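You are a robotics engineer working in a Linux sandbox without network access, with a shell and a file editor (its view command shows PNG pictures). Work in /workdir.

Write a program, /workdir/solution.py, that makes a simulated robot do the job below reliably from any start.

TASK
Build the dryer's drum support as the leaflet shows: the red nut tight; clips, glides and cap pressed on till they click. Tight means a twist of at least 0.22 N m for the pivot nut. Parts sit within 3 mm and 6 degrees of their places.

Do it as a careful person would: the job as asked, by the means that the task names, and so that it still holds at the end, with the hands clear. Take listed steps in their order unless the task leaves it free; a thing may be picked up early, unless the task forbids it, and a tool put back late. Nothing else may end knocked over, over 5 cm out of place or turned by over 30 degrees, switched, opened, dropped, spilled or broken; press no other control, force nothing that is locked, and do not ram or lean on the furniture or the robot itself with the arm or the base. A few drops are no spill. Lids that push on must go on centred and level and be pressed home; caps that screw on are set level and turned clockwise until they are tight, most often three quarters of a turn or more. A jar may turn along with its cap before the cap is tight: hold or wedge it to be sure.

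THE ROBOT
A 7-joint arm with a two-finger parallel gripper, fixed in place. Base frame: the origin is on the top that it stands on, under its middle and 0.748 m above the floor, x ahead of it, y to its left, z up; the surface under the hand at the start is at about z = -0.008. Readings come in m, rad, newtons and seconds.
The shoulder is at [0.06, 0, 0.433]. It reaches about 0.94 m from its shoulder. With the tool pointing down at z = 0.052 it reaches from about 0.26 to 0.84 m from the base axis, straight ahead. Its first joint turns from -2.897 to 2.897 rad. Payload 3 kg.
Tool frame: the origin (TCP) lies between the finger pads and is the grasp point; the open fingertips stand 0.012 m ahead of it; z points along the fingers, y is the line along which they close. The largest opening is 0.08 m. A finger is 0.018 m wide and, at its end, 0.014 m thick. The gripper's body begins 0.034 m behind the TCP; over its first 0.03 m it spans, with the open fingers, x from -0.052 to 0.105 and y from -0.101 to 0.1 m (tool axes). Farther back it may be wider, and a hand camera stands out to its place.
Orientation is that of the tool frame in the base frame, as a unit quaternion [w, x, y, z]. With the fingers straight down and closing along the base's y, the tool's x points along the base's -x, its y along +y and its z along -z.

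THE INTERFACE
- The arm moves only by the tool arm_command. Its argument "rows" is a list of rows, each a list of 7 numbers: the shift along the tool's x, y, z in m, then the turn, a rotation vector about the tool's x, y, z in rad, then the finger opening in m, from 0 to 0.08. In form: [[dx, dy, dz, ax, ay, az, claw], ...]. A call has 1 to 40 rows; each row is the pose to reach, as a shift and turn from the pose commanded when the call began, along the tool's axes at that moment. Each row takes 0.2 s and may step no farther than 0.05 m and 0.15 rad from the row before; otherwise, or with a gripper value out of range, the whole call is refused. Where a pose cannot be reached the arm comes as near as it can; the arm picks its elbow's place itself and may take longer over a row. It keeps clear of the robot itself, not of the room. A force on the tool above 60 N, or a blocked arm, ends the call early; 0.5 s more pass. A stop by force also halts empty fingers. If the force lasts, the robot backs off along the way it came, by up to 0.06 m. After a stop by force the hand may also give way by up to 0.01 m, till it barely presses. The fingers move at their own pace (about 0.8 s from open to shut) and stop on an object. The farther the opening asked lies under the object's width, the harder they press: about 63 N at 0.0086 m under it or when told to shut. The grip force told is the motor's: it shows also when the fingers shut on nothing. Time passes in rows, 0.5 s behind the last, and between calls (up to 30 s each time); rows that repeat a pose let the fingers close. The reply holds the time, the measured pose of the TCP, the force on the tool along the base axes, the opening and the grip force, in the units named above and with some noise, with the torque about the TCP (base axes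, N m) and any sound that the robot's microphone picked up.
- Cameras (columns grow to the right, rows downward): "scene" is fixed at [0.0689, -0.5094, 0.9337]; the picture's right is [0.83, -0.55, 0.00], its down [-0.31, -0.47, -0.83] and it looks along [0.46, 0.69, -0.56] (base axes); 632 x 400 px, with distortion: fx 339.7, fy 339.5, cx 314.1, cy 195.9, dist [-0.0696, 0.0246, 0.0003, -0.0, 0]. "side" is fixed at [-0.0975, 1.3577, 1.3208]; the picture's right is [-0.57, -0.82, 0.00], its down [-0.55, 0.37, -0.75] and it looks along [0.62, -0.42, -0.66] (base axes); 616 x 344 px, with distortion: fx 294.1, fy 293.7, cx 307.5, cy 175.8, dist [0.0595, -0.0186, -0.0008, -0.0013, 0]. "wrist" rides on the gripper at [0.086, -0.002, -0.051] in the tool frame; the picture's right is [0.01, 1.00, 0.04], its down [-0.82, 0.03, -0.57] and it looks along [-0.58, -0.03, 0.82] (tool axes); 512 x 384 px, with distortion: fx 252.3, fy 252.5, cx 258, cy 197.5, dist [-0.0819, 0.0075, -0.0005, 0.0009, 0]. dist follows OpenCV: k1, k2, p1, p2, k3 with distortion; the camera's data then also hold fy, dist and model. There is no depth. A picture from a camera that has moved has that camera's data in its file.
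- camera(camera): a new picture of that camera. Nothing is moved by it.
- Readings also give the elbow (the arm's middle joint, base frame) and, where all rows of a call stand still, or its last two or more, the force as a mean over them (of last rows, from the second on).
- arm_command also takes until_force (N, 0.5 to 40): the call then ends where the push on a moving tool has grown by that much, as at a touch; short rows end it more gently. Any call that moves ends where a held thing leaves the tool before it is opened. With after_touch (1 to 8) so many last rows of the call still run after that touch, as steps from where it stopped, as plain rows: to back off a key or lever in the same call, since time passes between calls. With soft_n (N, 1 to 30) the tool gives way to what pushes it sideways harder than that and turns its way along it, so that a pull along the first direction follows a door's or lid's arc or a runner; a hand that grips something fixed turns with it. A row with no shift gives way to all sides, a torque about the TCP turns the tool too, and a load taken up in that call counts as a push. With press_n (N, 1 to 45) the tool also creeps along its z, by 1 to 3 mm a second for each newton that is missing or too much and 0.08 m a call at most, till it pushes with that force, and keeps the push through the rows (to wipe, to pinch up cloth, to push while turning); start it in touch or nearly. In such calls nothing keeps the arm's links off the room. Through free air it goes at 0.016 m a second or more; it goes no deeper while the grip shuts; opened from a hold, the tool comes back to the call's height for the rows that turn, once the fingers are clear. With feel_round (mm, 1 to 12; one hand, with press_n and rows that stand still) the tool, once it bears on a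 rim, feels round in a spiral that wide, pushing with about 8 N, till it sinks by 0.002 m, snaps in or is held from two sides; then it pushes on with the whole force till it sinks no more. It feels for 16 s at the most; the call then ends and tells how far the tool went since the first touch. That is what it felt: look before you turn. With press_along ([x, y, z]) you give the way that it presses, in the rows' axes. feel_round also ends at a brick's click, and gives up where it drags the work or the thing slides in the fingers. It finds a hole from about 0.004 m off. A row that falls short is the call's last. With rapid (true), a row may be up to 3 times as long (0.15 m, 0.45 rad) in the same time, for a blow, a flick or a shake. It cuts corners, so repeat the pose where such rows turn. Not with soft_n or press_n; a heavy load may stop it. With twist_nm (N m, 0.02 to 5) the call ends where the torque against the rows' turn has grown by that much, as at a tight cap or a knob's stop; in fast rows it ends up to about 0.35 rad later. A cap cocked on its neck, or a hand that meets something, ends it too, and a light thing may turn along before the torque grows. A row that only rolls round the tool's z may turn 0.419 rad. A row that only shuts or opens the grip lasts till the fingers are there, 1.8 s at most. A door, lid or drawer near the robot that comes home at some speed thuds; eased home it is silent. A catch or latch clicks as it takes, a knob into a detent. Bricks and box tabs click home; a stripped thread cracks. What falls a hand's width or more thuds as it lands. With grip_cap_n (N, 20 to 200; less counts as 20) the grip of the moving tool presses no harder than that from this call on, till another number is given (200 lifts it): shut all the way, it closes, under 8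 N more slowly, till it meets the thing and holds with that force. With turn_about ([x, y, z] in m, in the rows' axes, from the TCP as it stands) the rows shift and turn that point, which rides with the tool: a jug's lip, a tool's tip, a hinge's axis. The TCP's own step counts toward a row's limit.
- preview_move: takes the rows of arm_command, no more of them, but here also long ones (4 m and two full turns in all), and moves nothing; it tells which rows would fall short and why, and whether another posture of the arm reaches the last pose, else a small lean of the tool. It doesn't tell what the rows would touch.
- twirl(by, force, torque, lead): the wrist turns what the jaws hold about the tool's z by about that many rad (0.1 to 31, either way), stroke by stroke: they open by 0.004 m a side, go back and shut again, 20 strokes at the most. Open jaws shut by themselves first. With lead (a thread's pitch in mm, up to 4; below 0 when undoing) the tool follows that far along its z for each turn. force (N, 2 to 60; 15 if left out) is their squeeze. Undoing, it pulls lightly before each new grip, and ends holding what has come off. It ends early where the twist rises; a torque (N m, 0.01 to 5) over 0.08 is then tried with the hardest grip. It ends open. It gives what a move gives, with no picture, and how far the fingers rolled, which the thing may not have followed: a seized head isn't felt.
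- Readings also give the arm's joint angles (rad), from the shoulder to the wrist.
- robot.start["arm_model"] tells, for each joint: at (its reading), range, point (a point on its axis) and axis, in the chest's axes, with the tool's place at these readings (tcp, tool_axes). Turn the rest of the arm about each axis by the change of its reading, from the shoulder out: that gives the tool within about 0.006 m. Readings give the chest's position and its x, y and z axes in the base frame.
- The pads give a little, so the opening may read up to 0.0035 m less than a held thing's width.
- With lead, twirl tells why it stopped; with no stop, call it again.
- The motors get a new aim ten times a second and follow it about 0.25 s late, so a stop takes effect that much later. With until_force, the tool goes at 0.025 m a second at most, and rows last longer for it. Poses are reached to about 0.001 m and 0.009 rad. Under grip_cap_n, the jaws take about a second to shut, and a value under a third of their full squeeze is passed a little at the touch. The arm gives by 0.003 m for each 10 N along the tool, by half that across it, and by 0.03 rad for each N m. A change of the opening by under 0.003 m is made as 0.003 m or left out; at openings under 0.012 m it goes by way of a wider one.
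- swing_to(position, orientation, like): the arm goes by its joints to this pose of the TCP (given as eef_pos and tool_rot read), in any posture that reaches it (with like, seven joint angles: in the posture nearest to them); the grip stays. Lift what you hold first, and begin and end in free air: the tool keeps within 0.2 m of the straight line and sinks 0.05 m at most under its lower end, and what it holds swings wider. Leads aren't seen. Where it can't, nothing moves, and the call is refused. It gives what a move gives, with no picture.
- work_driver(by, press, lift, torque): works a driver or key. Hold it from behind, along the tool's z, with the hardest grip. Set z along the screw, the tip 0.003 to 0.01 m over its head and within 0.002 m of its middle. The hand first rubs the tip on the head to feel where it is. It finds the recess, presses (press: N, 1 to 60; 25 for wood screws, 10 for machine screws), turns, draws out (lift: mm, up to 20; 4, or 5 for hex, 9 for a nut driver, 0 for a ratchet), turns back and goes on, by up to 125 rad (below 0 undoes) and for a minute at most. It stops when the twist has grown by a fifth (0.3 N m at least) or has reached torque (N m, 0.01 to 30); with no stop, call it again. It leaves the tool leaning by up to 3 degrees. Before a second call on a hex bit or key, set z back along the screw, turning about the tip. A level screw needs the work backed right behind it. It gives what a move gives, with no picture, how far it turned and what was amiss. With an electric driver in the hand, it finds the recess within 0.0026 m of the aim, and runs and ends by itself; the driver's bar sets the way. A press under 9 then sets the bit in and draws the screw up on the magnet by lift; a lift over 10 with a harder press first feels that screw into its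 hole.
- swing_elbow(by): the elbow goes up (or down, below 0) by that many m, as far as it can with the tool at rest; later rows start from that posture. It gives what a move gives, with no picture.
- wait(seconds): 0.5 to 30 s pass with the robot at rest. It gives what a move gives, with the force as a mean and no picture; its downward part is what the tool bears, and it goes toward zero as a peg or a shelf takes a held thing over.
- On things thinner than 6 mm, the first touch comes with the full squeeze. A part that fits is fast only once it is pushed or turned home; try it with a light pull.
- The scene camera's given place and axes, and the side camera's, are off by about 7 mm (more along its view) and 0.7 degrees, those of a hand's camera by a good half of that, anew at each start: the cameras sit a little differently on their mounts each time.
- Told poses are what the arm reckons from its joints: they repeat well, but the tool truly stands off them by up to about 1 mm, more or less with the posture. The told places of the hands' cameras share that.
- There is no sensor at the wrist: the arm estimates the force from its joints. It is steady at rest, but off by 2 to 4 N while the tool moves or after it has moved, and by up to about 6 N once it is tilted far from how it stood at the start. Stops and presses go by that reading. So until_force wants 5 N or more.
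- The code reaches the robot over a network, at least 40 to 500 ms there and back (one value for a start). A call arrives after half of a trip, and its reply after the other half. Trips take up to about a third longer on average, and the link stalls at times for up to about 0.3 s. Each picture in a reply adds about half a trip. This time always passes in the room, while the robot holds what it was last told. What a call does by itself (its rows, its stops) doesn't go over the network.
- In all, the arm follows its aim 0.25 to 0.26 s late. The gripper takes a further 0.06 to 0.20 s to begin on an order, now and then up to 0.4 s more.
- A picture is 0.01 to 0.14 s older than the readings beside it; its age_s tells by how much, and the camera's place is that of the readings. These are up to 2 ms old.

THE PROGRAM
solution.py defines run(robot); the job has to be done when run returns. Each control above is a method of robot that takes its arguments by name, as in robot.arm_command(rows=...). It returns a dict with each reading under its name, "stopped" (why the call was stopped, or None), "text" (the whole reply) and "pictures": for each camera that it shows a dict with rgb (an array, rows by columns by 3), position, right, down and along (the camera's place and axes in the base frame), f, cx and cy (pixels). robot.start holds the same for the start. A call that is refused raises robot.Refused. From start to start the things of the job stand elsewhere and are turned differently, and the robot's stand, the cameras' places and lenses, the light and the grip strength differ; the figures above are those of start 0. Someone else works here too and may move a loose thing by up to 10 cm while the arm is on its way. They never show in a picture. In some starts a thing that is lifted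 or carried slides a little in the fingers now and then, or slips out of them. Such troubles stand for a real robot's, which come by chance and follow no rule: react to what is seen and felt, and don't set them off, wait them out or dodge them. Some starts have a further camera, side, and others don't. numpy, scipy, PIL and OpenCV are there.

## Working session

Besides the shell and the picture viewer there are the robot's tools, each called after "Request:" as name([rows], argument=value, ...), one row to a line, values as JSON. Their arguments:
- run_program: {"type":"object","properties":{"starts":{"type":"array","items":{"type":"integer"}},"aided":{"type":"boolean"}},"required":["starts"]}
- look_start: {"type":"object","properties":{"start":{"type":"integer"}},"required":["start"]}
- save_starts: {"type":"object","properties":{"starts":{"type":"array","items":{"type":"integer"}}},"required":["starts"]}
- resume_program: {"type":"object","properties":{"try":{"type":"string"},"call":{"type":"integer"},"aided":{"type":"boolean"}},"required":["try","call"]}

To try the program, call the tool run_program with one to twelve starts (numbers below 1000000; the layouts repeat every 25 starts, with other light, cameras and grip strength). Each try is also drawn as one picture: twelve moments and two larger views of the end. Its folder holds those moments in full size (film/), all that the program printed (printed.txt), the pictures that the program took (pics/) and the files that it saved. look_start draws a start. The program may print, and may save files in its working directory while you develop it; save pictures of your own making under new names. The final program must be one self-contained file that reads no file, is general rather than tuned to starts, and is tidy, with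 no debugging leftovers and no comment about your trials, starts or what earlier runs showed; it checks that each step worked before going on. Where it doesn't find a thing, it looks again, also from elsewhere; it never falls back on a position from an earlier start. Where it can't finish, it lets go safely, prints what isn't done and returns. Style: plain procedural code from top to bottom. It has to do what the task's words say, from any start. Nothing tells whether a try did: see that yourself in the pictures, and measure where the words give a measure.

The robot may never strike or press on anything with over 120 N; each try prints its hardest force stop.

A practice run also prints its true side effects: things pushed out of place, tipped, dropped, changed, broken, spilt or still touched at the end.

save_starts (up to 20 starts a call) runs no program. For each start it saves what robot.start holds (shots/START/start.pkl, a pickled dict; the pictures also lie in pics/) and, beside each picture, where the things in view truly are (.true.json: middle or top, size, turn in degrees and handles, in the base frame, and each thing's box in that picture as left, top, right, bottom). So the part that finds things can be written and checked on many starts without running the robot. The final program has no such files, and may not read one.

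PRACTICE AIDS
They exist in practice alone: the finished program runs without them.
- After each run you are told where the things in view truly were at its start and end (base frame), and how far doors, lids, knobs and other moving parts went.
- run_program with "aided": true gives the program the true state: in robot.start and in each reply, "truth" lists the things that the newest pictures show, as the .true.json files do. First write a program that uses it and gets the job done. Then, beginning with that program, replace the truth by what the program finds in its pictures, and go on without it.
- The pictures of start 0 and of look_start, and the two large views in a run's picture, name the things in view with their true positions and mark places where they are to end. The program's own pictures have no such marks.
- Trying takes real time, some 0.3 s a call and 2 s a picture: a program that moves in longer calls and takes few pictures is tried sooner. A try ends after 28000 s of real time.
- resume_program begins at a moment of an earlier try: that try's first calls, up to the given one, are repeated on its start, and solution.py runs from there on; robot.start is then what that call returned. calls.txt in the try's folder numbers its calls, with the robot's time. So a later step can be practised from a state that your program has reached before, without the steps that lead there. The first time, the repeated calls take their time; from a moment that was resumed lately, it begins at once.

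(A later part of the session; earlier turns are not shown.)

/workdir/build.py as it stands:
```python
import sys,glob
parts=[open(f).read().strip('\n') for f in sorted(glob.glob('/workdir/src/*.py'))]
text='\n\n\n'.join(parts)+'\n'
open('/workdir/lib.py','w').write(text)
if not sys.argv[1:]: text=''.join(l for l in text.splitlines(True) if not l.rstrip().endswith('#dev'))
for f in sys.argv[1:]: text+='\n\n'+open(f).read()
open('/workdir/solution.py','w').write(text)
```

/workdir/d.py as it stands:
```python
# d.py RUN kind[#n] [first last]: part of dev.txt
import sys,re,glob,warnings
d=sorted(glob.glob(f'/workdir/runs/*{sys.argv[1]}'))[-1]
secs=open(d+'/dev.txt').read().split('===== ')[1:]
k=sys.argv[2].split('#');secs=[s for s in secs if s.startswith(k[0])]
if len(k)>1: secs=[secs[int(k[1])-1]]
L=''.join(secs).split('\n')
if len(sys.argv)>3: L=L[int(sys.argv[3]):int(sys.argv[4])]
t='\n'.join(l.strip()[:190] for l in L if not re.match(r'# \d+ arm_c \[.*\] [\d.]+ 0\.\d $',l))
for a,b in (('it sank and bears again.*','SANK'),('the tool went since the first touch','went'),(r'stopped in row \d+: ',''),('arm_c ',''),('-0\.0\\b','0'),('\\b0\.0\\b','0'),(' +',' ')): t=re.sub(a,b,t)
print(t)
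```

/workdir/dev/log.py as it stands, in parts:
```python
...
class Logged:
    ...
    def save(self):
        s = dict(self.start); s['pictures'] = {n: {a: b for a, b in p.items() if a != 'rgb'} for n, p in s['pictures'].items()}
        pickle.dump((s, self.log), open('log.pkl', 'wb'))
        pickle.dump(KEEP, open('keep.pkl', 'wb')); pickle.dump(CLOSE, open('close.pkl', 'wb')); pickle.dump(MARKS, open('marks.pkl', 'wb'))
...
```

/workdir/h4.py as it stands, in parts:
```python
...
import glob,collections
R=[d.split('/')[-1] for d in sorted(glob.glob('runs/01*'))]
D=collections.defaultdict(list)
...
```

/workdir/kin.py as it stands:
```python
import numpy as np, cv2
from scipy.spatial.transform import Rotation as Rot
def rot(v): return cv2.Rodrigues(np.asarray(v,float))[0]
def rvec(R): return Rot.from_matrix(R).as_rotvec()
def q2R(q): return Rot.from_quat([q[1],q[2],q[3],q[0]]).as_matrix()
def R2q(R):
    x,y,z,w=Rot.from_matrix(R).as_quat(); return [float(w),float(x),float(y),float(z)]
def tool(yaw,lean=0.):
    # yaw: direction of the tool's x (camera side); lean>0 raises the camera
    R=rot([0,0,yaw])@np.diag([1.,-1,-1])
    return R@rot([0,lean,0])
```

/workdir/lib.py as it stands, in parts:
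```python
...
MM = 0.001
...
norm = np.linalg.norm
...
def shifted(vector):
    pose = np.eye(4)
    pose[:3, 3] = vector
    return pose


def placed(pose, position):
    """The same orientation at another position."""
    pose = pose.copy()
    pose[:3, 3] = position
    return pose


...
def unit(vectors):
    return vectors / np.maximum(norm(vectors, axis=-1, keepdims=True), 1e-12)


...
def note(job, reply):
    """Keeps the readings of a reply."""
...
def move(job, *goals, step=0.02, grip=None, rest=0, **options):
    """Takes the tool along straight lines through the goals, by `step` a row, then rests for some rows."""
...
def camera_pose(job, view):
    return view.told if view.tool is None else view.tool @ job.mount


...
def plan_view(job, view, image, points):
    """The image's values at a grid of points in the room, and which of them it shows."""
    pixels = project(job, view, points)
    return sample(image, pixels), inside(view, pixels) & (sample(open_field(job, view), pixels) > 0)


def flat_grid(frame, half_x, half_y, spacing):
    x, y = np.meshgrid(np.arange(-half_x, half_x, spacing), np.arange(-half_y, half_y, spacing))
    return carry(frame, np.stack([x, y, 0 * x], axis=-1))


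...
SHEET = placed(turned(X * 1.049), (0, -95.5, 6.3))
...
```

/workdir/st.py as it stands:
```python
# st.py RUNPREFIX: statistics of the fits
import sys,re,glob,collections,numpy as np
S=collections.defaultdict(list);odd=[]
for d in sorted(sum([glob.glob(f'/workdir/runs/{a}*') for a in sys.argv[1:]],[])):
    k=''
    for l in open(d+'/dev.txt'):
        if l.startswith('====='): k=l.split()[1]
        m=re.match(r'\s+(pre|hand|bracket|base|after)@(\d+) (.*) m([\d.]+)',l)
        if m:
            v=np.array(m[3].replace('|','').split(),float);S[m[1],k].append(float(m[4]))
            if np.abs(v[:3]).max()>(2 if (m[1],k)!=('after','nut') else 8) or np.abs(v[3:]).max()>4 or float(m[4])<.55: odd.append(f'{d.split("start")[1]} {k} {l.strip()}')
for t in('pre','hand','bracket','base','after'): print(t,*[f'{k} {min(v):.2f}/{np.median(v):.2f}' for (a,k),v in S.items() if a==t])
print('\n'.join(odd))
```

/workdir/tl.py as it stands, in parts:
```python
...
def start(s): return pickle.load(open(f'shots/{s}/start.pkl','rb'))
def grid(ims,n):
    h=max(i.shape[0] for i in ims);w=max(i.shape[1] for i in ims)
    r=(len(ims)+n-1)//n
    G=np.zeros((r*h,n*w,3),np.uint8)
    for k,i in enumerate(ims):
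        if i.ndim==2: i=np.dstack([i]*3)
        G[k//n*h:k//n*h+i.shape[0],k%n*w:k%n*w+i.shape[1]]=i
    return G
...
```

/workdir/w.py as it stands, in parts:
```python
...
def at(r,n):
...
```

```bash
cd /workdir
cp solution.py dev/solution_014.py; cat leaf.py | head -20; python3 -W ignore st.py 014 | cut -c1-260 | tail -40; grep -h twirl runs/014*/dev.txt | cut -c1-250
```

```text
from tl import *
from kin import *
from scipy.optimize import minimize
def rect(c,p,n=420):
    x,y,yaw,z=p
    u,v=np.meshgrid(np.linspace(-.21,.21,n),np.linspace(.297,0,int(n*.707)))
    a=np.radians(62)
    L=np.stack([u,-.0965+v*np.cos(a),v*np.sin(a)+.002],-1)@rot([0,0,yaw]).T+[x,y,z]
    m=proj(c,L).astype(np.float32)
    return cv2.remap(c['rgb'],m[...,0],m[...,1],cv2.INTER_CUBIC)
ref=rect(start(5)['pictures']['scene'],(.603,-.327,np.radians(-145),0))
g=lambda im,s:cv2.GaussianBlur(im.mean(2).astype(np.float32),(0,0),s)
r0=cv2.resize(ref,(80,56),interpolation=cv2.INTER_AREA)
ims=[]
for s in list(range(27))+[50]:
    T=truth(s);d=start(s);z=min(t['foot_top_z'][0] for t in T if 'size' in t and not t['tilt'])
    L=[t for t in T if 'leaflet' in t['name']];B=[t for t in T if 'board' in t['name']]
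    if L: p0=[*L[0]['centre'][:2],np.radians(L[0]['yaw']),z]
    elif B:
        a=np.radians(B[0]['yaw']);p0=[*(np.array(B[0]['centre'])+rot([0,0,a])@[0,.35,0])[:2],a,z]
pre glide 0.07/0.72 spacer 0.71/0.90 roller 0.73/0.84 washer 0.82/0.88 clip 0.80/0.91 idler 0.81/0.92 nut 0.88/0.94 pulley 0.70/0.72 cap 0.74/0.82
hand glide 0.54/0.68 spacer 0.65/0.85 roller 0.73/0.80 washer 0.65/0.78 clip 0.65/0.79 idler 0.75/0.82 nut 0.75/0.76 pulley 0.61/0.68 cap 0.47/0.70
bracket glide 0.62/0.78 spacer 0.60/0.81 roller 0.63/0.82 washer 0.66/0.81 clip 0.66/0.84 idler 0.74/0.84 nut 0.67/0.82 pulley 0.81/0.86 cap 0.67/0.87
base pulley 0.75/0.84 cap 0.65/0.80
after glide 0.61/0.69 spacer 0.74/0.85 roller 0.71/0.83 washer 0.73/0.89 clip 0.76/0.88 idler 0.79/0.86 nut 0.12/0.88 pulley 0.62/0.67 cap 0.73/0.85
142 clip after@232 -0.0 -0.3 2.7 | 0.3 -0.1 0.3 m0.77
142 cap bracket@323 -1.6 -2.1 1.7 | 0.2 0.0 -1.2 m0.78
143 clip after@201 0.5 0.5 2.3 | -0.8 -0.1 0.3 m0.84
144 nut after@277 -0.0 -0.2 9.6 | 0.2 -0.2 -0.0 m0.90
145 glide hand@37 -0.0 0.2 -0.3 | 0.2 0.1 -0.1 m0.54
145 clip after@192 0.1 0.4 2.7 | -0.8 0.1 0.0 m0.89
145 clip hand@214 -0.5 -0.1 0.2 | 0.8 5.9 0.1 m0.65
145 clip after@221 -0.5 -0.5 2.8 | 0.8 -0.1 -0.5 m0.86
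145 nut after@267 -0.0 0.1 9.3 | -0.1 0.1 0.1 m0.93
145 nut bracket@285 -3.3 0.7 -0.9 | 0.2 0.4 -1.7 m0.75
145 nut after@285 -0.1 0.7 1.4 | -0.8 -0.3 0.0 m0.12
145 cap hand@320 0.3 0.2 -0.2 | 0.1 -1.1 0.0 m0.47
146 glide pre@86 1.0 0.1 0.0 | -0.0 0.0 -0.1 m0.07
147 clip hand@229 0.4 0.4 2.9 | 0.3 -2.4 -0.7 m0.79
147 nut after@273 0.3 -0.4 8.3 | 0.6 0.5 -0.1 m0.92
149 nut after@254 -0.4 0.5 8.6 | -0.3 -0.2 -0.0 m0.90
165 roller hand@145 1.0 0.0 6.8 | -0.1 0.1 -0.1 m0.81
165 nut after@269 0.1 0.2 8.5 | -0.5 0.5 -0.1 m0.92
# 280 twirl 25 20 0.35 1.25 [1.8, 0.9, 0.4] 0.042 0.0 fingers rolled: 17.977 | strokes: 7
# 281 twirl 25 20 0.35 1.25 [-0.1, -1.7, 0.2] 0.042 0.0 fingers rolled: 15.708 | strokes: 6
# 282 twirl 25 20 0.35 1.25 [-0.9, -0.2, -0.4] 0.042 0.1 fingers rolled: 4.992 | strokes: 4 | stopped: the twist at the wrist rose to the torque asked for
# 268 twirl 25 20 0.35 1.25 [-0.1, 0.2, -0.3] 0.0435 0.0 fingers rolled: 16.93 | strokes: 6
# 269 twirl 25 20 0.35 1.25 [-1.8, 0.1, 0.5] 0.0425 0.0 fingers rolled: 15.708 | strokes: 6
# 270 twirl 25 20 0.35 1.25 [-1.0, 0.4, -0.2] 0.0432 0.1 fingers rolled: 5.637 | strokes: 4 | stopped: the twist at the wrist rose to the torque asked for
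# 280 twirl 25 20 0.35 1.25 [3.0, -0.1, -0.1] 0.0434 0.1 fingers rolled: 20.769 | strokes: 7
# 281 twirl 25 20 0.35 1.25 [0.8, -1.6, -0.1] 0.0421 0.1 fingers rolled: 15.708 | strokes: 6
# 282 twirl 25 20 0.35 1.25 [0.3, -3.7, -2.6] 0.0419 0.0 fingers rolled: 15.708 | strokes: 6
# 283 twirl 25 20 0.35 1.25 [2.2, -1.2, 1.1] 0.0429 0.1 fingers rolled: 14.015 | strokes: 7 | stopped: the twist at the wrist rose to the torque asked for
# 270 twirl 25 20 0.35 1.25 [0.9, -0.4, 0.6] 0.0437 0.0 fingers rolled: 17.977 | strokes: 7
# 271 twirl 25 20 0.35 1.25 [-1.1, 0.7, -0.4] 0.0437 0.0 fingers rolled: 15.708 | strokes: 6
# 272 twirl 25 20 0.35 1.25 [-0.7, 0.3, 0.7] 0.0429 0.1 fingers rolled: 15.708 | strokes: 6
# 273 twirl 25 20 0.35 1.25 [-0.3, -0.6, 0.2] 0.0429 0.1 fingers rolled: 12.566 | strokes: 5
# 280 twirl 25 20 0.35 1.25 [-0.7, 0.0, -0.3] 0.0446 0.1 fingers rolled: 14.835 | strokes: 6
# 281 twirl 25 20 0.35 1.25 [-0.6, 0.7, 1.0] 0.0448 0.1 fingers rolled: 15.708 | strokes: 6
# 282 twirl 25 20 0.35 1.25 [-1.3, -1.7, -0.3] 0.0443 0.1 fingers rolled: 7.173 | strokes: 5 | stopped: the twist at the wrist rose to the torque asked for
# 338 twirl 25 20 0.35 1.25 [2.5, 1.6, -0.2] 0.0442 0.1 fingers rolled: 19.373 | strokes: 7
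# 339 twirl 25 20 0.35 1.25 [0.3, -0.1, 0.1] 0.0437 0.0 fingers rolled: 13.963 | strokes: 7 | stopped: the twist at the wrist rose to the torque asked for
# 276 twirl 25 20 0.35 1.25 [-1.1, -1.8, 0.4] 0.0477 0.0 fingers rolled: 18.5 | strokes: 7
# 277 twirl 25 20 0.35 1.25 [-0.6, -0.6, 0.8] 0.0477 0.0 fingers rolled: 15.376 | strokes: 7
# 278 twirl 25 20 0.35 1.25 [-0.3, -1.2, 1.2] 0.0477 0.1 fingers rolled: 0.035 | strokes: 2 | stopped: the twist at the wrist rose to the torque asked for
# 257 twirl 25 20 0.35 1.25 [-0.6, -0.1, -0.4] 0.0467 0.0 fingers rolled: 17.977 | strokes: 7
# 258 twirl 25 20 0.35 1.25 [-0.8, 0.3, -0.3] 0.0459 0.0 fingers rolled: 15.708 | strokes: 6
# 259 twirl 25 20 0.35 1.25 [0.6, 0.5, -0.6] 0.0462 0.0 fingers rolled: 1.501 | strokes: 3 | stopped: the twist at the wrist rose to the torque asked for
# 272 twirl 25 20 0.35 1.25 [-0.9, 0.1, 0.1] 0.0455 0.1 fingers rolled: 17.802 | strokes: 7
# 273 twirl 25 20 0.35 1.25 [-0.1, -1.0, 0.8] 0.0455 0.0 fingers rolled: 15.708 | strokes: 6
# 274 twirl 25 20 0.35 1.25 [-0.8, -0.4, 0.1] 0.0455 0.1 fingers rolled: 3.211 | strokes: 4 | stopped: the twist at the wrist rose to the torque asked for
```

```bash
cd /workdir && cat > l2.py <<'E'
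from w import *
import glob
ims={}
for d in sorted(glob.glob('runs/01*')):
    r=d.split('/')[-1];s=int(r.split('start')[1])%25
    if s in ims: continue
    job,view,log=at(r,40);G=flat_grid(job.leaflet.pose@placed(SHEET,SHEET[:3,3]*MM)@shifted((0,.1375,0)),.2,.13,.00125)[::-1]
    best=None
    for n,l in enumerate(log[:12],1):
        if l[0]=='camera':
            v=view(n);e=camera_pose(job,v)[:3,3]-G.mean((0,1));q=plan_view(job,v,v.rgb,G[::10,::10])[1].mean()*(unit(e)@(job.leaflet.pose@SHEET)[:3,2])/norm(e)
            if not best or q>best[0]: best=(q,v)
    im=plan_view(job,best[1],best[1].rgb,G)[0].copy();cv2.putText(im,str(s),(140,14),0,.5,(255,0,0),2);ims[s]=im
print(sorted(ims));save('a',grid([ims[k] for k in sorted(ims)],5))
E
python3 -W ignore l2.py
```

```text
[1, 2, 3, 4, 5, 7, 8, 9, 10, 11, 12, 13, 14, 15, 16, 17, 18, 19, 20, 21, 22, 23, 24]
```

View /workdir/v/a.png

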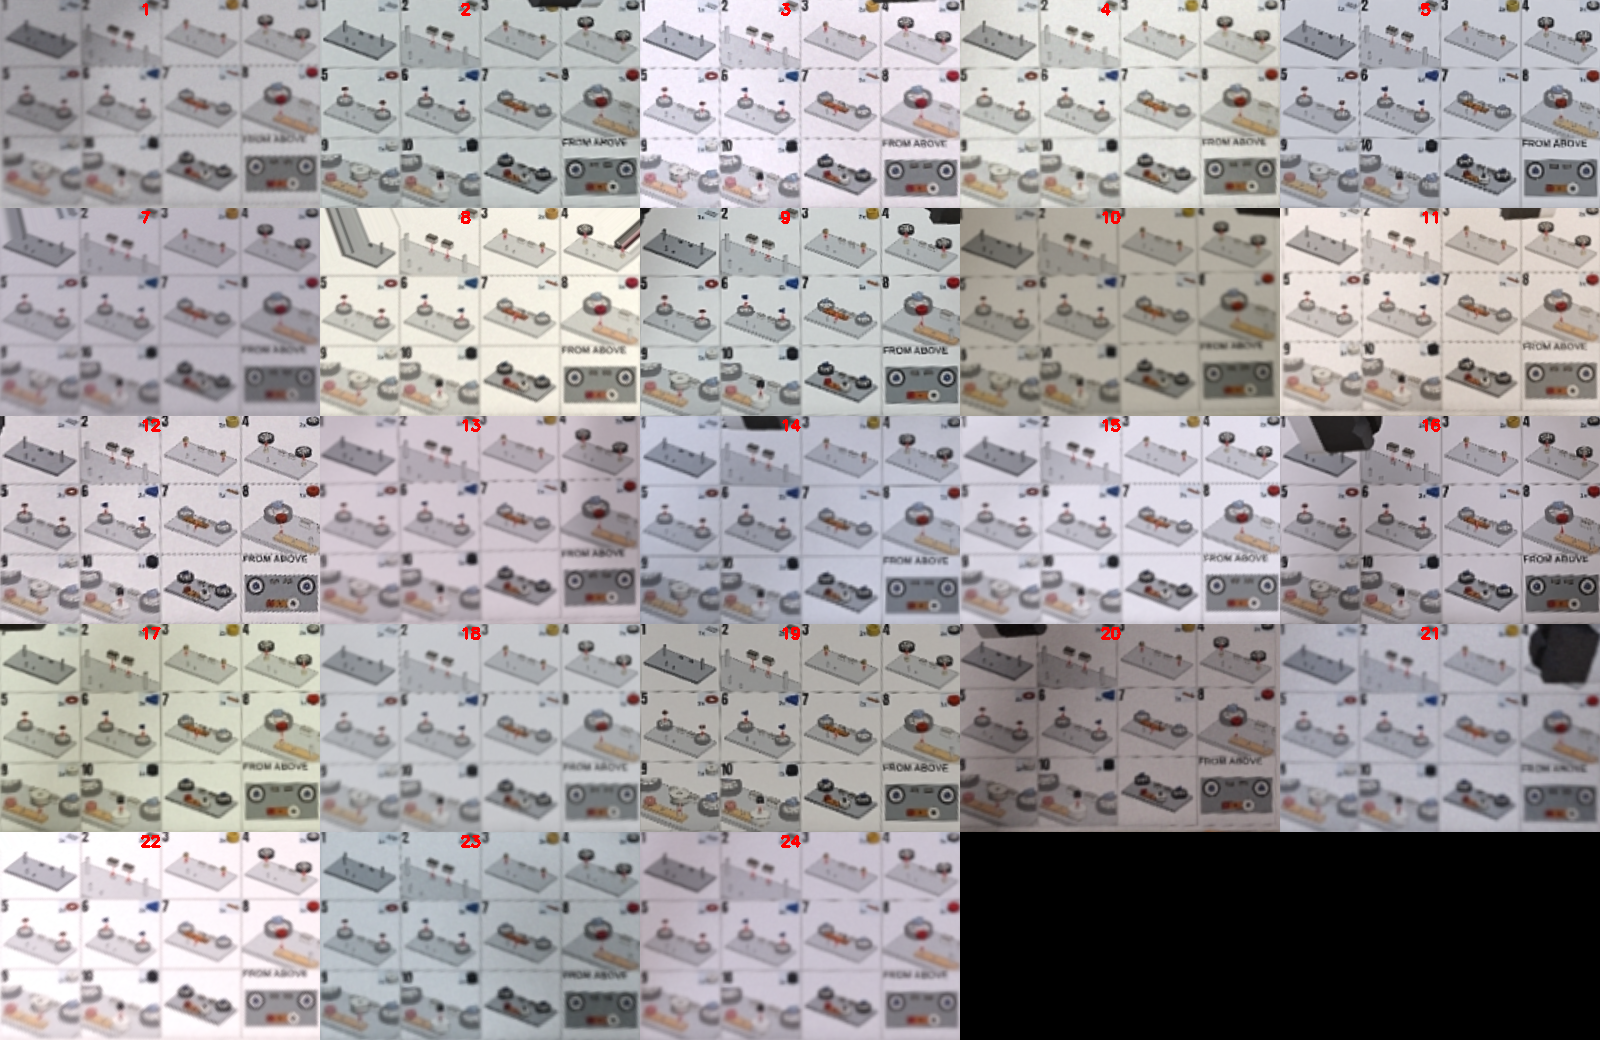

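```bash
cd /workdir && python3 -W ignore d.py 014_start145 nut 8 40 | cut -c1-150; python3 - <<'E'
import pickle,numpy as np,glob
for d in sorted(glob.glob('/workdir/runs/01*')):
    st,log=pickle.load(open(d+'/log.pkl','rb'));o=[]
    for n,(name,k,r) in enumerate(log):
        if name=='twirl':
            p=np.array(r['eef_pos'])-log[n-1][2]['eef_pos'];o.append(f"{r.get('fingers rolled'):.1f}({np.hypot(*p[:2])*1e3:.1f},{p[2]*1e3:.1f})"+('*' if r['stopped'] else ''))
    if o: print(d[-12:],'grip',max(l[2].get('grip_force',0) for l in log if isinstance(l[2],dict)),*o)
E
```

```text
hand@262 -0.4 0 0.3 | 0 0.1 0 m0.76
bracket@262 -0.5 0.2 -0.2 | 0.1 -0.1 -0.1 m0.81
# 264 7 [1.2, 0, -1.0] 0.0275 58.7 TOUCH
off -0.1 0.1 9.4 | -0.1 -0.1 0
bracket@267 -0.2 -0.3 0 | 0 0 0 m0.84
after@267 0 0.1 9.3 | -0.1 0.1 0.1 m0.93
# 270 twirl 25 20 0.35 1.25 [0.9, -0.4, 0.6] 0.0437 0 fingers rolled: 17.977 | strokes: 7
# 271 twirl 25 20 0.35 1.25 [-1.1, 0.7, -0.4] 0.0437 0 fingers rolled: 15.708 | strokes: 6
# 272 twirl 25 20 0.35 1.25 [-0.7, 0.3, 0.7] 0.0429 0.1 fingers rolled: 15.708 | strokes: 6
# 273 twirl 25 20 0.35 1.25 [-0.3, -0.6, 0.2] 0.0429 0.1 fingers rolled: 12.566 | strokes: 5
bracket@276 1.2 -0.5 -0.3 | 0 -0.1 -0.4 m0.85
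after@276 -0.1 0.1 0.9 | 0 -0.3 0 m0.83
# 280 twirl 25 20 0.35 1.25 [-0.7, 0, -0.3] 0.0446 0.1 fingers rolled: 14.835 | strokes: 6
# 281 twirl 25 20 0.35 1.25 [-0.6, 0.7, 1.0] 0.0448 0.1 fingers rolled: 15.708 | strokes: 6
# 282 twirl 25 20 0.35 1.25 [-1.3, -1.7, -0.3] 0.0443 0.1 fingers rolled: 7.173 | strokes: 5 | stopped: the twist at the wrist rose to the torque aske
bracket@285 -3.3 0.7 -0.9 | 0.2 0.4 -1.7 m0.75
after@285 -0.1 0.7 1.4 | -0.8 -0.3 0 m0.12
bracket@287 0 -1.1 1.3 | -0.1 0.7 0.8 m0.67
after@287 -0.4 3.7 1.5 | -2.4 -0.4 0.1 m0.86

010_start105 grip 40.6 17.3(2.5,-1.7) 15.7(0.3,-2.0) 8.1(2.5,-2.1)*
010_start107 grip 38.9 18.9(0.1,-3.2) 15.7(0.5,-2.8) 11.8(1.1,0.5)*
010_start123 grip 60.8 18.2(1.0,-4.7) 15.7(0.3,-3.9) 1.5(0.9,-0.7)*
011_start126 grip 59.9 17.8(0.5,-4.5) 15.7(1.3,-4.2) 3.4(2.0,-0.9)*
011_start128 grip 32.0 17.1(0.3,-2.2) 14.9(0.1,-4.3)*
011_start129 grip 36.8 17.8(0.5,-4.5) 15.7(0.3,-3.3) 7.6(0.2,-1.7)*
011_start132 grip 57.8 17.6(0.6,-4.8) 15.7(0.6,-1.8) 5.4(0.6,-1.9)*
011_start139 grip 49.6 20.4(1.3,-4.3) 14.4(0.4,-3.9)*
012_start133 grip 32.8 18.3(1.3,-4.3) 14.0(1.8,-2.6)*
012_start135 grip 37.6 19.7(0.6,-4.8) 15.7(0.9,-3.3) 0.7(1.1,-0.1)*
012_start137 grip 44.7 21.1(0.3,-5.8) 10.7(0.7,-1.6)*
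012_start138 grip 59.7 17.6(0.8,-3.9) 15.7(1.1,-1.4) 10.5(0.3,0.1) 12.4(0.3,-0.1) 14.1(0.8,-0.8) 12.6(0.4,-0.4) 4.1(0.5,-0.1)*
013_start141 grip 42.7 18.2(0.4,-4.5) 15.7(0.1,-4.5) 8.4(0.9,-1.8)*
014_start142 grip 59.0 18.0(0.9,-4.6) 15.7(0.9,-3.0) 5.0(0.6,-1.3)*
014_start143 grip 54.6 16.9(0.4,-4.7) 15.7(0.2,-3.7) 5.6(0.4,-1.1)*
014_start144 grip 41.7 20.8(0.6,-2.9) 15.7(0.2,-2.6) 15.7(0.1,-1.8) 14.0(0.4,0.0)*
014_start145 grip 62.4 18.0(1.0,-2.5) 15.7(0.4,-3.0) 15.7(1.8,-1.6) 12.6(4.3,-0.5) 14.8(1.5,-1.6) 15.7(1.7,-1.8) 7.2(3.2,-0.9)*
014_start146 grip 38.6 19.4(0.6,-4.2) 14.0(0.2,-1.8)*
014_start147 grip 52.8 18.5(0.7,-3.3) 15.4(0.4,-2.1) 0.0(0.6,-0.3)*
014_start149 grip 62.7 18.0(1.4,-3.3) 15.7(0.9,-3.5) 1.5(0.7,-0.1)*
014_start165 grip 57.7 17.8(0.9,-3.1) 15.7(0.5,-4.0) 3.2(0.3,-1.4)*
```

```bash
cd /workdir && cat > dev/torque.py <<'E'
def run(robot):
    robot.start.setdefault("pictures", {})
    job = Record(robot=robot, clicked=False, grip=robot.start["finger_gap"]); note(job, robot.start)
    def state():
        T = robot.camera(camera="wrist")["truth"]
        g = lambda n: next((t for t in T if n in t["name"]), None)
        n, b = g("pivot nut"), g("bracket")
        return (n and n["yaw"], b and b["yaw"])
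    def tz(): return round(robot.wait(seconds=0.6)["wrist_torque"][2], 3)
    out = [("open", tz(), state())]
    r = move(job, grip=0, rest=4, grip_cap_n=200, soft_n=3); out.append(("shut", r["finger_gap"], r["grip_force"], r["wrist_force"], tz(), state()))
    for k in range(22):
        r = robot.arm_command(rows=[[0, 0, 0, 0, 0, .004 if k < 12 else .015, 0]] * 2); out.append((tz(), *state(), *([r["heard"]] if r.get("heard") else [])))
    print(*out)
E
python3 build.py dev/torque.py; sed -n 283,286p runs/014_start145/calls.txt | cut -c1-120
```

```text
283 1014.0 s arm_command
284 1015.5 s arm_command
285 1015.8 s camera
286 1019.5 s swing_to
```

Request:
resume_program(try="014_start145", call=273, aided=true)

```text
start 145: the program ran to its end; ended at 893 s after 71 calls; force stops 0; side effects: ds nut is still touched; picture: runs/015_start145/film.png
truly, at the start (base frame, m): drum support bracket middle [0.466, 0.039, 0.036], turned -101.0 degrees; idler arm middle [0.588, 0.334, 0.013], turned -32.0 degrees; idler pulley middle [0.663, 0.185, 0.014], turned -6.0 degrees; brass spacer middle [0.322, 0.369, 0.0], turned 173.0 degrees; drum roller middle [0.313, 0.28, 0.018], turned -85.0 degrees; drum roller middle [0.29, 0.158, 0.018], turned 11.0 degrees; pivot nut middle [0.592, 0.13, 0.011], turned -132.0 degrees; axle cap middle [0.73, 0.042, 0.011], turned 110.0 degrees; triangle clip middle [0.891, 0.053, -0.002], turned -135.0 degrees; drum glide middle [0.764, 0.097, 0.012], turned 16.0 degrees; triangle clip middle [0.771, 0.163, 0.008], turned -2.0 degrees; drum glide middle [0.697, -0.043, 0.003], turned 148.0 degrees; green work board middle [0.528, 0.165, 0.002], turned -12.0 degrees; drum support leaflet middle [0.468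, 0.506, 0.126], turned -19.0 degrees
truly, at the end (base frame, m): drum support bracket middle [0.467, 0.038, 0.036], turned -103.0 degrees; idler arm middle [0.426, 0.044, 0.034], turned -103.0 degrees; idler pulley middle [0.663, 0.185, 0.014], turned -6.0 degrees; drum roller middle [0.473, -0.069, 0.038], turned -99.0 degrees; drum roller middle [0.519, 0.131, 0.044], turned 10.0 degrees; fiber washer middle [0.518, 0.131, 0.06], turned 9.0 degrees; pivot nut middle [0.437, 0.09, 0.032], turned -111.0 degrees; drum glide middle [0.509, 0.001, 0.023], turned 77.0 degrees; triangle clip middle [0.518, 0.134, 0.067], turned 18.0 degrees; drum glide middle [0.521, 0.054, 0.025], turned 77.0 degrees; green work board middle [0.528, 0.165, 0.002], turned -12.0 degrees; drum support leaflet middle [0.468, 0.506, 0.126], turned -19.0 degrees
('open', 0.27, (-105.0, -102.0)) ('shut', 0.0273, 62.3, [-2.1, -0.4, 3.3], 0.11, (-104.0, -102.0)) (0.19, -104.0, -102.0) (0.08, -104.0, -102.0) (0.19, -104.0, -102.0) (0.17, -104.0, -102.0) (0.15, -103.0, -102.0) (-0.05, -104.0, -102.0) (0.04, -103.0, -102.0) (0.07, -104.0, -102.0) (0.0, -104.0, -102.0) (0.07, -104.0, -102.0) (0.09, -104.0, -102.0) (0.31, -104.0, -102.0) (0.24, -104.0, -102.0) (0.2, -105.0, -102.0) (0.28, -106.0, -102.0) (0.17, -106.0, -102.0) (0.21, -107.0, -102.0) (0.15, -108.0, -102.0) (0.34, -108.0, -103.0) (0.22, -109.0, -103.0) (0.41, -110.0, -103.0) (0.25, -111.0, -103.0)
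```

```bash
cd /workdir
cat > dev/torque.py <<'E'
def run(robot):
    job = Record(robot=robot, clicked=False, grip=robot.start["finger_gap"]); note(job, robot.start)
    def state():
        T = robot.camera(camera="wrist")["truth"]
        g = lambda n: next((t for t in T if n in t["name"]), None)
        n, b = g("pivot nut"), g("bracket")
        return f'n{n and n["yaw"]} b{b and b["yaw"]}'.replace('.0', '')
    def tz():
        t = [robot.wait(seconds=0.5)["wrist_torque"][2] for _ in range(8)]
        return f'{np.mean(t):.2f}'
    def roll(a, g):
        n = int(abs(a) / .15) + 1
        return note(job, robot.arm_command(rows=[[0, 0, 0, 0, 0, a * (k + 1) / n, g] for k in range(n)]))
    print('q7', job.joints[6], [robot.wait(seconds=5)["wrist_torque"][2] for _ in range(6)])
    for s in range(3):
        roll(-2.4, .042); out = ['open', round(job.joints[6], 2), tz()]
        r = move(job, grip=0, rest=4, grip_cap_n=200, soft_n=3); out += ['shut', r["finger_gap"], tz(), state(), ';']
        for k in range(8):
            r = roll(.3, 0); out += [r["wrist_torque"][2], tz(), state(), r.get("heard") or '', ';']
        print(*out); move(job, grip=.042, rest=3)
E
python3 build.py dev/torque.py
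```

```text
(no output)
```

Request:
resume_program(try="014_start145", call=273, aided=true)

```text
start 145: the program ran to its end; ended at 1264 s after 306 calls; force stops 0; side effects: the hand isn't clear of ds arm; picture: runs/016_start145/film.png
truly, at the start (base frame, m): drum support bracket middle [0.466, 0.039, 0.036], turned -101.0 degrees; idler arm middle [0.588, 0.334, 0.013], turned -32.0 degrees; idler pulley middle [0.663, 0.185, 0.014], turned -6.0 degrees; brass spacer middle [0.322, 0.369, 0.0], turned 173.0 degrees; drum roller middle [0.313, 0.28, 0.018], turned -85.0 degrees; drum roller middle [0.29, 0.158, 0.018], turned 11.0 degrees; pivot nut middle [0.592, 0.13, 0.011], turned -132.0 degrees; axle cap middle [0.73, 0.042, 0.011], turned 110.0 degrees; triangle clip middle [0.891, 0.053, -0.002], turned -135.0 degrees; drum glide middle [0.764, 0.097, 0.012], turned 16.0 degrees; triangle clip middle [0.771, 0.163, 0.008], turned -2.0 degrees; drum glide middle [0.697, -0.043, 0.003], turned 148.0 degrees; green work board middle [0.528, 0.165, 0.002], turned -12.0 degrees; drum support leaflet middle [0.468, 0.506, 0.126], turned -19.0 degrees
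truly, at the end (base frame, m): drum support bracket middle [0.463, 0.035, 0.035], turned -105.0 degrees; idler arm middle [0.422, 0.043, 0.034], turned -105.0 degrees; idler pulley middle [0.663, 0.185, 0.014], turned -6.0 degrees; drum roller middle [0.464, -0.072, 0.036], turned -101.0 degrees; brass spacer middle [0.464, -0.071, 0.015], turned 145.0 degrees; drum roller middle [0.518, 0.126, 0.046], turned 7.0 degrees; fiber washer middle [0.518, 0.125, 0.062], turned 6.0 degrees; pivot nut middle [0.435, 0.089, 0.033], turned -136.0 degrees; drum glide middle [0.503, -0.004, 0.022], turned 74.0 degrees; triangle clip middle [0.517, 0.128, 0.069], turned 15.0 degrees; drum glide middle [0.517, 0.049, 0.025], turned 75.0 degrees; green work board middle [0.527, 0.165, 0.002], turned -12.0 degrees; drum support leaflet middle [0.468, 0.506, 0.126], turned -19.0 degrees
q7 1.691 [0.28, 0.26, 0.27, 0.27, 0.27, 0.26]
open 0.1 0.16 shut 0.0278 0.25 n-105 b-102 ; 0.7 0.34 n-119 b-102  ; 0.3 -0.03 n-119 b-102  ; 0.76 0.32 n-129 b-102  ; 0.19 -0.12 n-127 b-102  ; 0.56 0.24 n-129 b-102  ; 0.37 -0.04 n-128 b-102  ; 0.72 0.30 n-129 b-102  ; 0.74 0.21 n-130 b-102  ;
open 0.08 -0.04 shut 0.0278 -0.03 n-130 b-102 ; 0.49 0.16 n-130 b-103  ; 0.56 0.18 n-131 b-103  ; 0.67 0.30 n-132 b-103  ; 0.39 0.01 n-132 b-103  ; 0.74 0.35 n-134 b-104  ; 0.37 -0.17 n-132 b-103  ; 0.73 0.26 n-133 b-104  ; 0.32 0.08 n-132 b-104  ;
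open 0.08 0.03 shut 0.0281 0.10 n-132 b-104 ; 0.31 0.11 n-133 b-104  ; 0.57 0.10 n-134 b-105  ; 0.38 0.10 n-134 b-105  ; 0.4 -0.03 n-134 b-105  ; 0.78 0.32 n-136 b-105  ; 0.26 -0.09 n-135 b-105  ; 0.71 0.35 n-136 b-105  ; 0.2 -0.07 n-136 b-105  ;
```

```bash
cd /workdir
cat > dev/torque.py <<'E'
def run(robot):
    job = Record(robot=robot, clicked=False, grip=robot.start["finger_gap"]); note(job, robot.start)
    def state():
        T = robot.camera(camera="wrist")["truth"]
        g = lambda n: next((t for t in T if n in t["name"]), None)
        n, b = g("pivot nut"), g("bracket")
        return f'n{n and n["yaw"]} b{b and b["yaw"]}'.replace('.0', '')
    def roll(a, g, step=.15):
        n = int(abs(a) / step) + 1
        return note(job, robot.arm_command(rows=[[0, 0, 0, 0, 0, a * (k + 1) / n, g] for k in range(n)]))
    def series(r):
        t = [r["wrist_torque"][2]] + [robot.wait(seconds=s)["wrist_torque"][2] for s in (.5, .5, 4)]
        return ' '.join(f'{x - t[-1]:.2f}' for x in t[:-1]) + f' ({t[-1]})'
    print('free', *(series(roll(-.1, .042)) + ';' for _ in range(3)))
    move(job, grip=0, rest=4, grip_cap_n=200, soft_n=3)
    print('undo', *(series(roll(-.4, 0)) + state() + ';' for _ in range(3)))
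    for k in range(22): print(series(roll(.1, 0, .04)), state(), end='; ')
    move(job, grip=.042, rest=3)
E
python3 build.py dev/torque.py
```

```text
(no output)
```

Request:
resume_program(try="014_start145", call=273, aided=true)

```text
start 145: the program ran to its end; ended at 1089 s after 139 calls; force stops 0; side effects: the hand isn't clear of ds arm; picture: runs/017_start145/film.png
truly, at the start (base frame, m): drum support bracket middle [0.466, 0.039, 0.036], turned -101.0 degrees; idler arm middle [0.588, 0.334, 0.013], turned -32.0 degrees; idler pulley middle [0.663, 0.185, 0.014], turned -6.0 degrees; brass spacer middle [0.322, 0.369, 0.0], turned 173.0 degrees; drum roller middle [0.313, 0.28, 0.018], turned -85.0 degrees; drum roller middle [0.29, 0.158, 0.018], turned 11.0 degrees; pivot nut middle [0.592, 0.13, 0.011], turned -132.0 degrees; axle cap middle [0.73, 0.042, 0.011], turned 110.0 degrees; triangle clip middle [0.891, 0.053, -0.002], turned -135.0 degrees; drum glide middle [0.764, 0.097, 0.012], turned 16.0 degrees; triangle clip middle [0.771, 0.163, 0.008], turned -2.0 degrees; drum glide middle [0.697, -0.043, 0.003], turned 148.0 degrees; green work board middle [0.528, 0.165, 0.002], turned -12.0 degrees; drum support leaflet middle [0.468, 0.506, 0.126], turned -19.0 degrees
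truly, at the end (base frame, m): drum support bracket middle [0.467, 0.035, 0.035], turned -105.0 degrees; idler arm middle [0.426, 0.043, 0.034], turned -104.0 degrees; idler pulley middle [0.663, 0.185, 0.014], turned -6.0 degrees; drum roller middle [0.522, 0.126, 0.046], turned 8.0 degrees; fiber washer middle [0.521, 0.125, 0.063], turned 7.0 degrees; pivot nut middle [0.438, 0.088, 0.033], turned -134.0 degrees; drum glide middle [0.508, -0.003, 0.022], turned 75.0 degrees; triangle clip middle [0.52, 0.128, 0.069], turned 16.0 degrees; drum glide middle [0.521, 0.05, 0.025], turned 75.0 degrees; green work board middle [0.528, 0.165, 0.002], turned -12.0 degrees; drum support leaflet middle [0.468, 0.506, 0.126], turned -19.0 degrees
free 0.01 0.01 -0.01 (-0.01); -0.02 0.00 -0.01 (-0.03); 0.00 -0.01 0.00 (0.16);
undo -0.15 -0.14 -0.01 (0.13)n-83 b-102; 0.03 0.11 0.00 (-0.08)n-62 b-102; -0.09 -0.01 0.05 (0.13)n-40 b-102;
-0.06 -0.04 -0.07 (0.16) n-50 b-101; 0.04 -0.03 -0.08 (0.08) n-57 b-101; -0.15 0.02 -0.14 (0.18) n-62 b-101; -0.04 -0.09 0.04 (0.12) n-68 b-101; 0.10 0.09 0.26 (-0.03) n-74 b-102; 0.30 0.25 0.17 (-0.1) n-80 b-102; 0.10 -0.07 0.06 (0.09) n-86 b-102; -0.08 -0.12 -0.25 (0.17) n-91 b-102; 0.01 0.08 0.09 (0.2) n-97 b-102; 0.28 0.06 0.32 (0.06) n-102 b-102; 0.23 -0.07 0.02 (0.21) n-107 b-102; 0.34 -0.13 -0.19 (0.32) n-113 b-102; 0.26 0.02 -0.09 (0.14) n-118 b-103; 0.73 0.31 0.26 (0.08) n-123 b-103; 0.42 0.18 -0.11 (0.23) n-127 b-103; 0.48 0.00 0.09 (0.33) n-131 b-104; 0.45 0.19 0.00 (0.29) n-132 b-104; 0.25 0.22 0.21 (0.24) n-133 b-104; 0.29 0.27 0.16 (0.09) n-133 b-104; 0.19 0.12 0.13 (-0.09) n-133 b-104; 0.11 0.08 0.05 (0.07) n-133 b-104; 0.32 0.10 0.11 (0.21) n-134 b-105;
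```

```bash
cd /workdir && ls && wc -l src/* && cat build.py
```

```text
b1.py
both.sh
build.py
c0.py
c1.py
c2.py
cal.pkl
d.py
dev
ed.py
f1.py
g1.py
g2.py
g3.py
h1.py
h2.py
h3.py
h4.py
h5.py
k1.py
k2.py
kin.py
l1.py
l2.py
leaf.py
lib.py
m0.py
m1.py
m2.py
p1.py
p2.py
p3.py
pics
runs
s0.py
shots
solution.py
src
st.py
start0
t1.py
t2.py
t3.py
tl.py
v
w.py
  107 src/00_head.py
  224 src/10_arm.py
  107 src/20_camera.py
   58 src/30_shapes.py
   62 src/31_models.py
  137 src/40_fit.py
  165 src/50_find.py
  228 src/55_parts.py
  127 src/58_survey.py
  149 src/60_plan.py
  118 src/70_handle.py
  174 src/75_mount.py
   54 src/80_job.py
 1710 total
import sys,glob
parts=[open(f).read().strip('\n') for f in sorted(glob.glob('/workdir/src/*.py'))]
text='\n\n\n'.join(parts)+'\n'
open('/workdir/lib.py','w').write(text)
if not sys.argv[1:]: text=''.join(l for l in text.splitlines(True) if not l.rstrip().endswith('#dev'))
for f in sys.argv[1:]: text+='\n\n'+open(f).read()
open('/workdir/solution.py','w').write(text)
```

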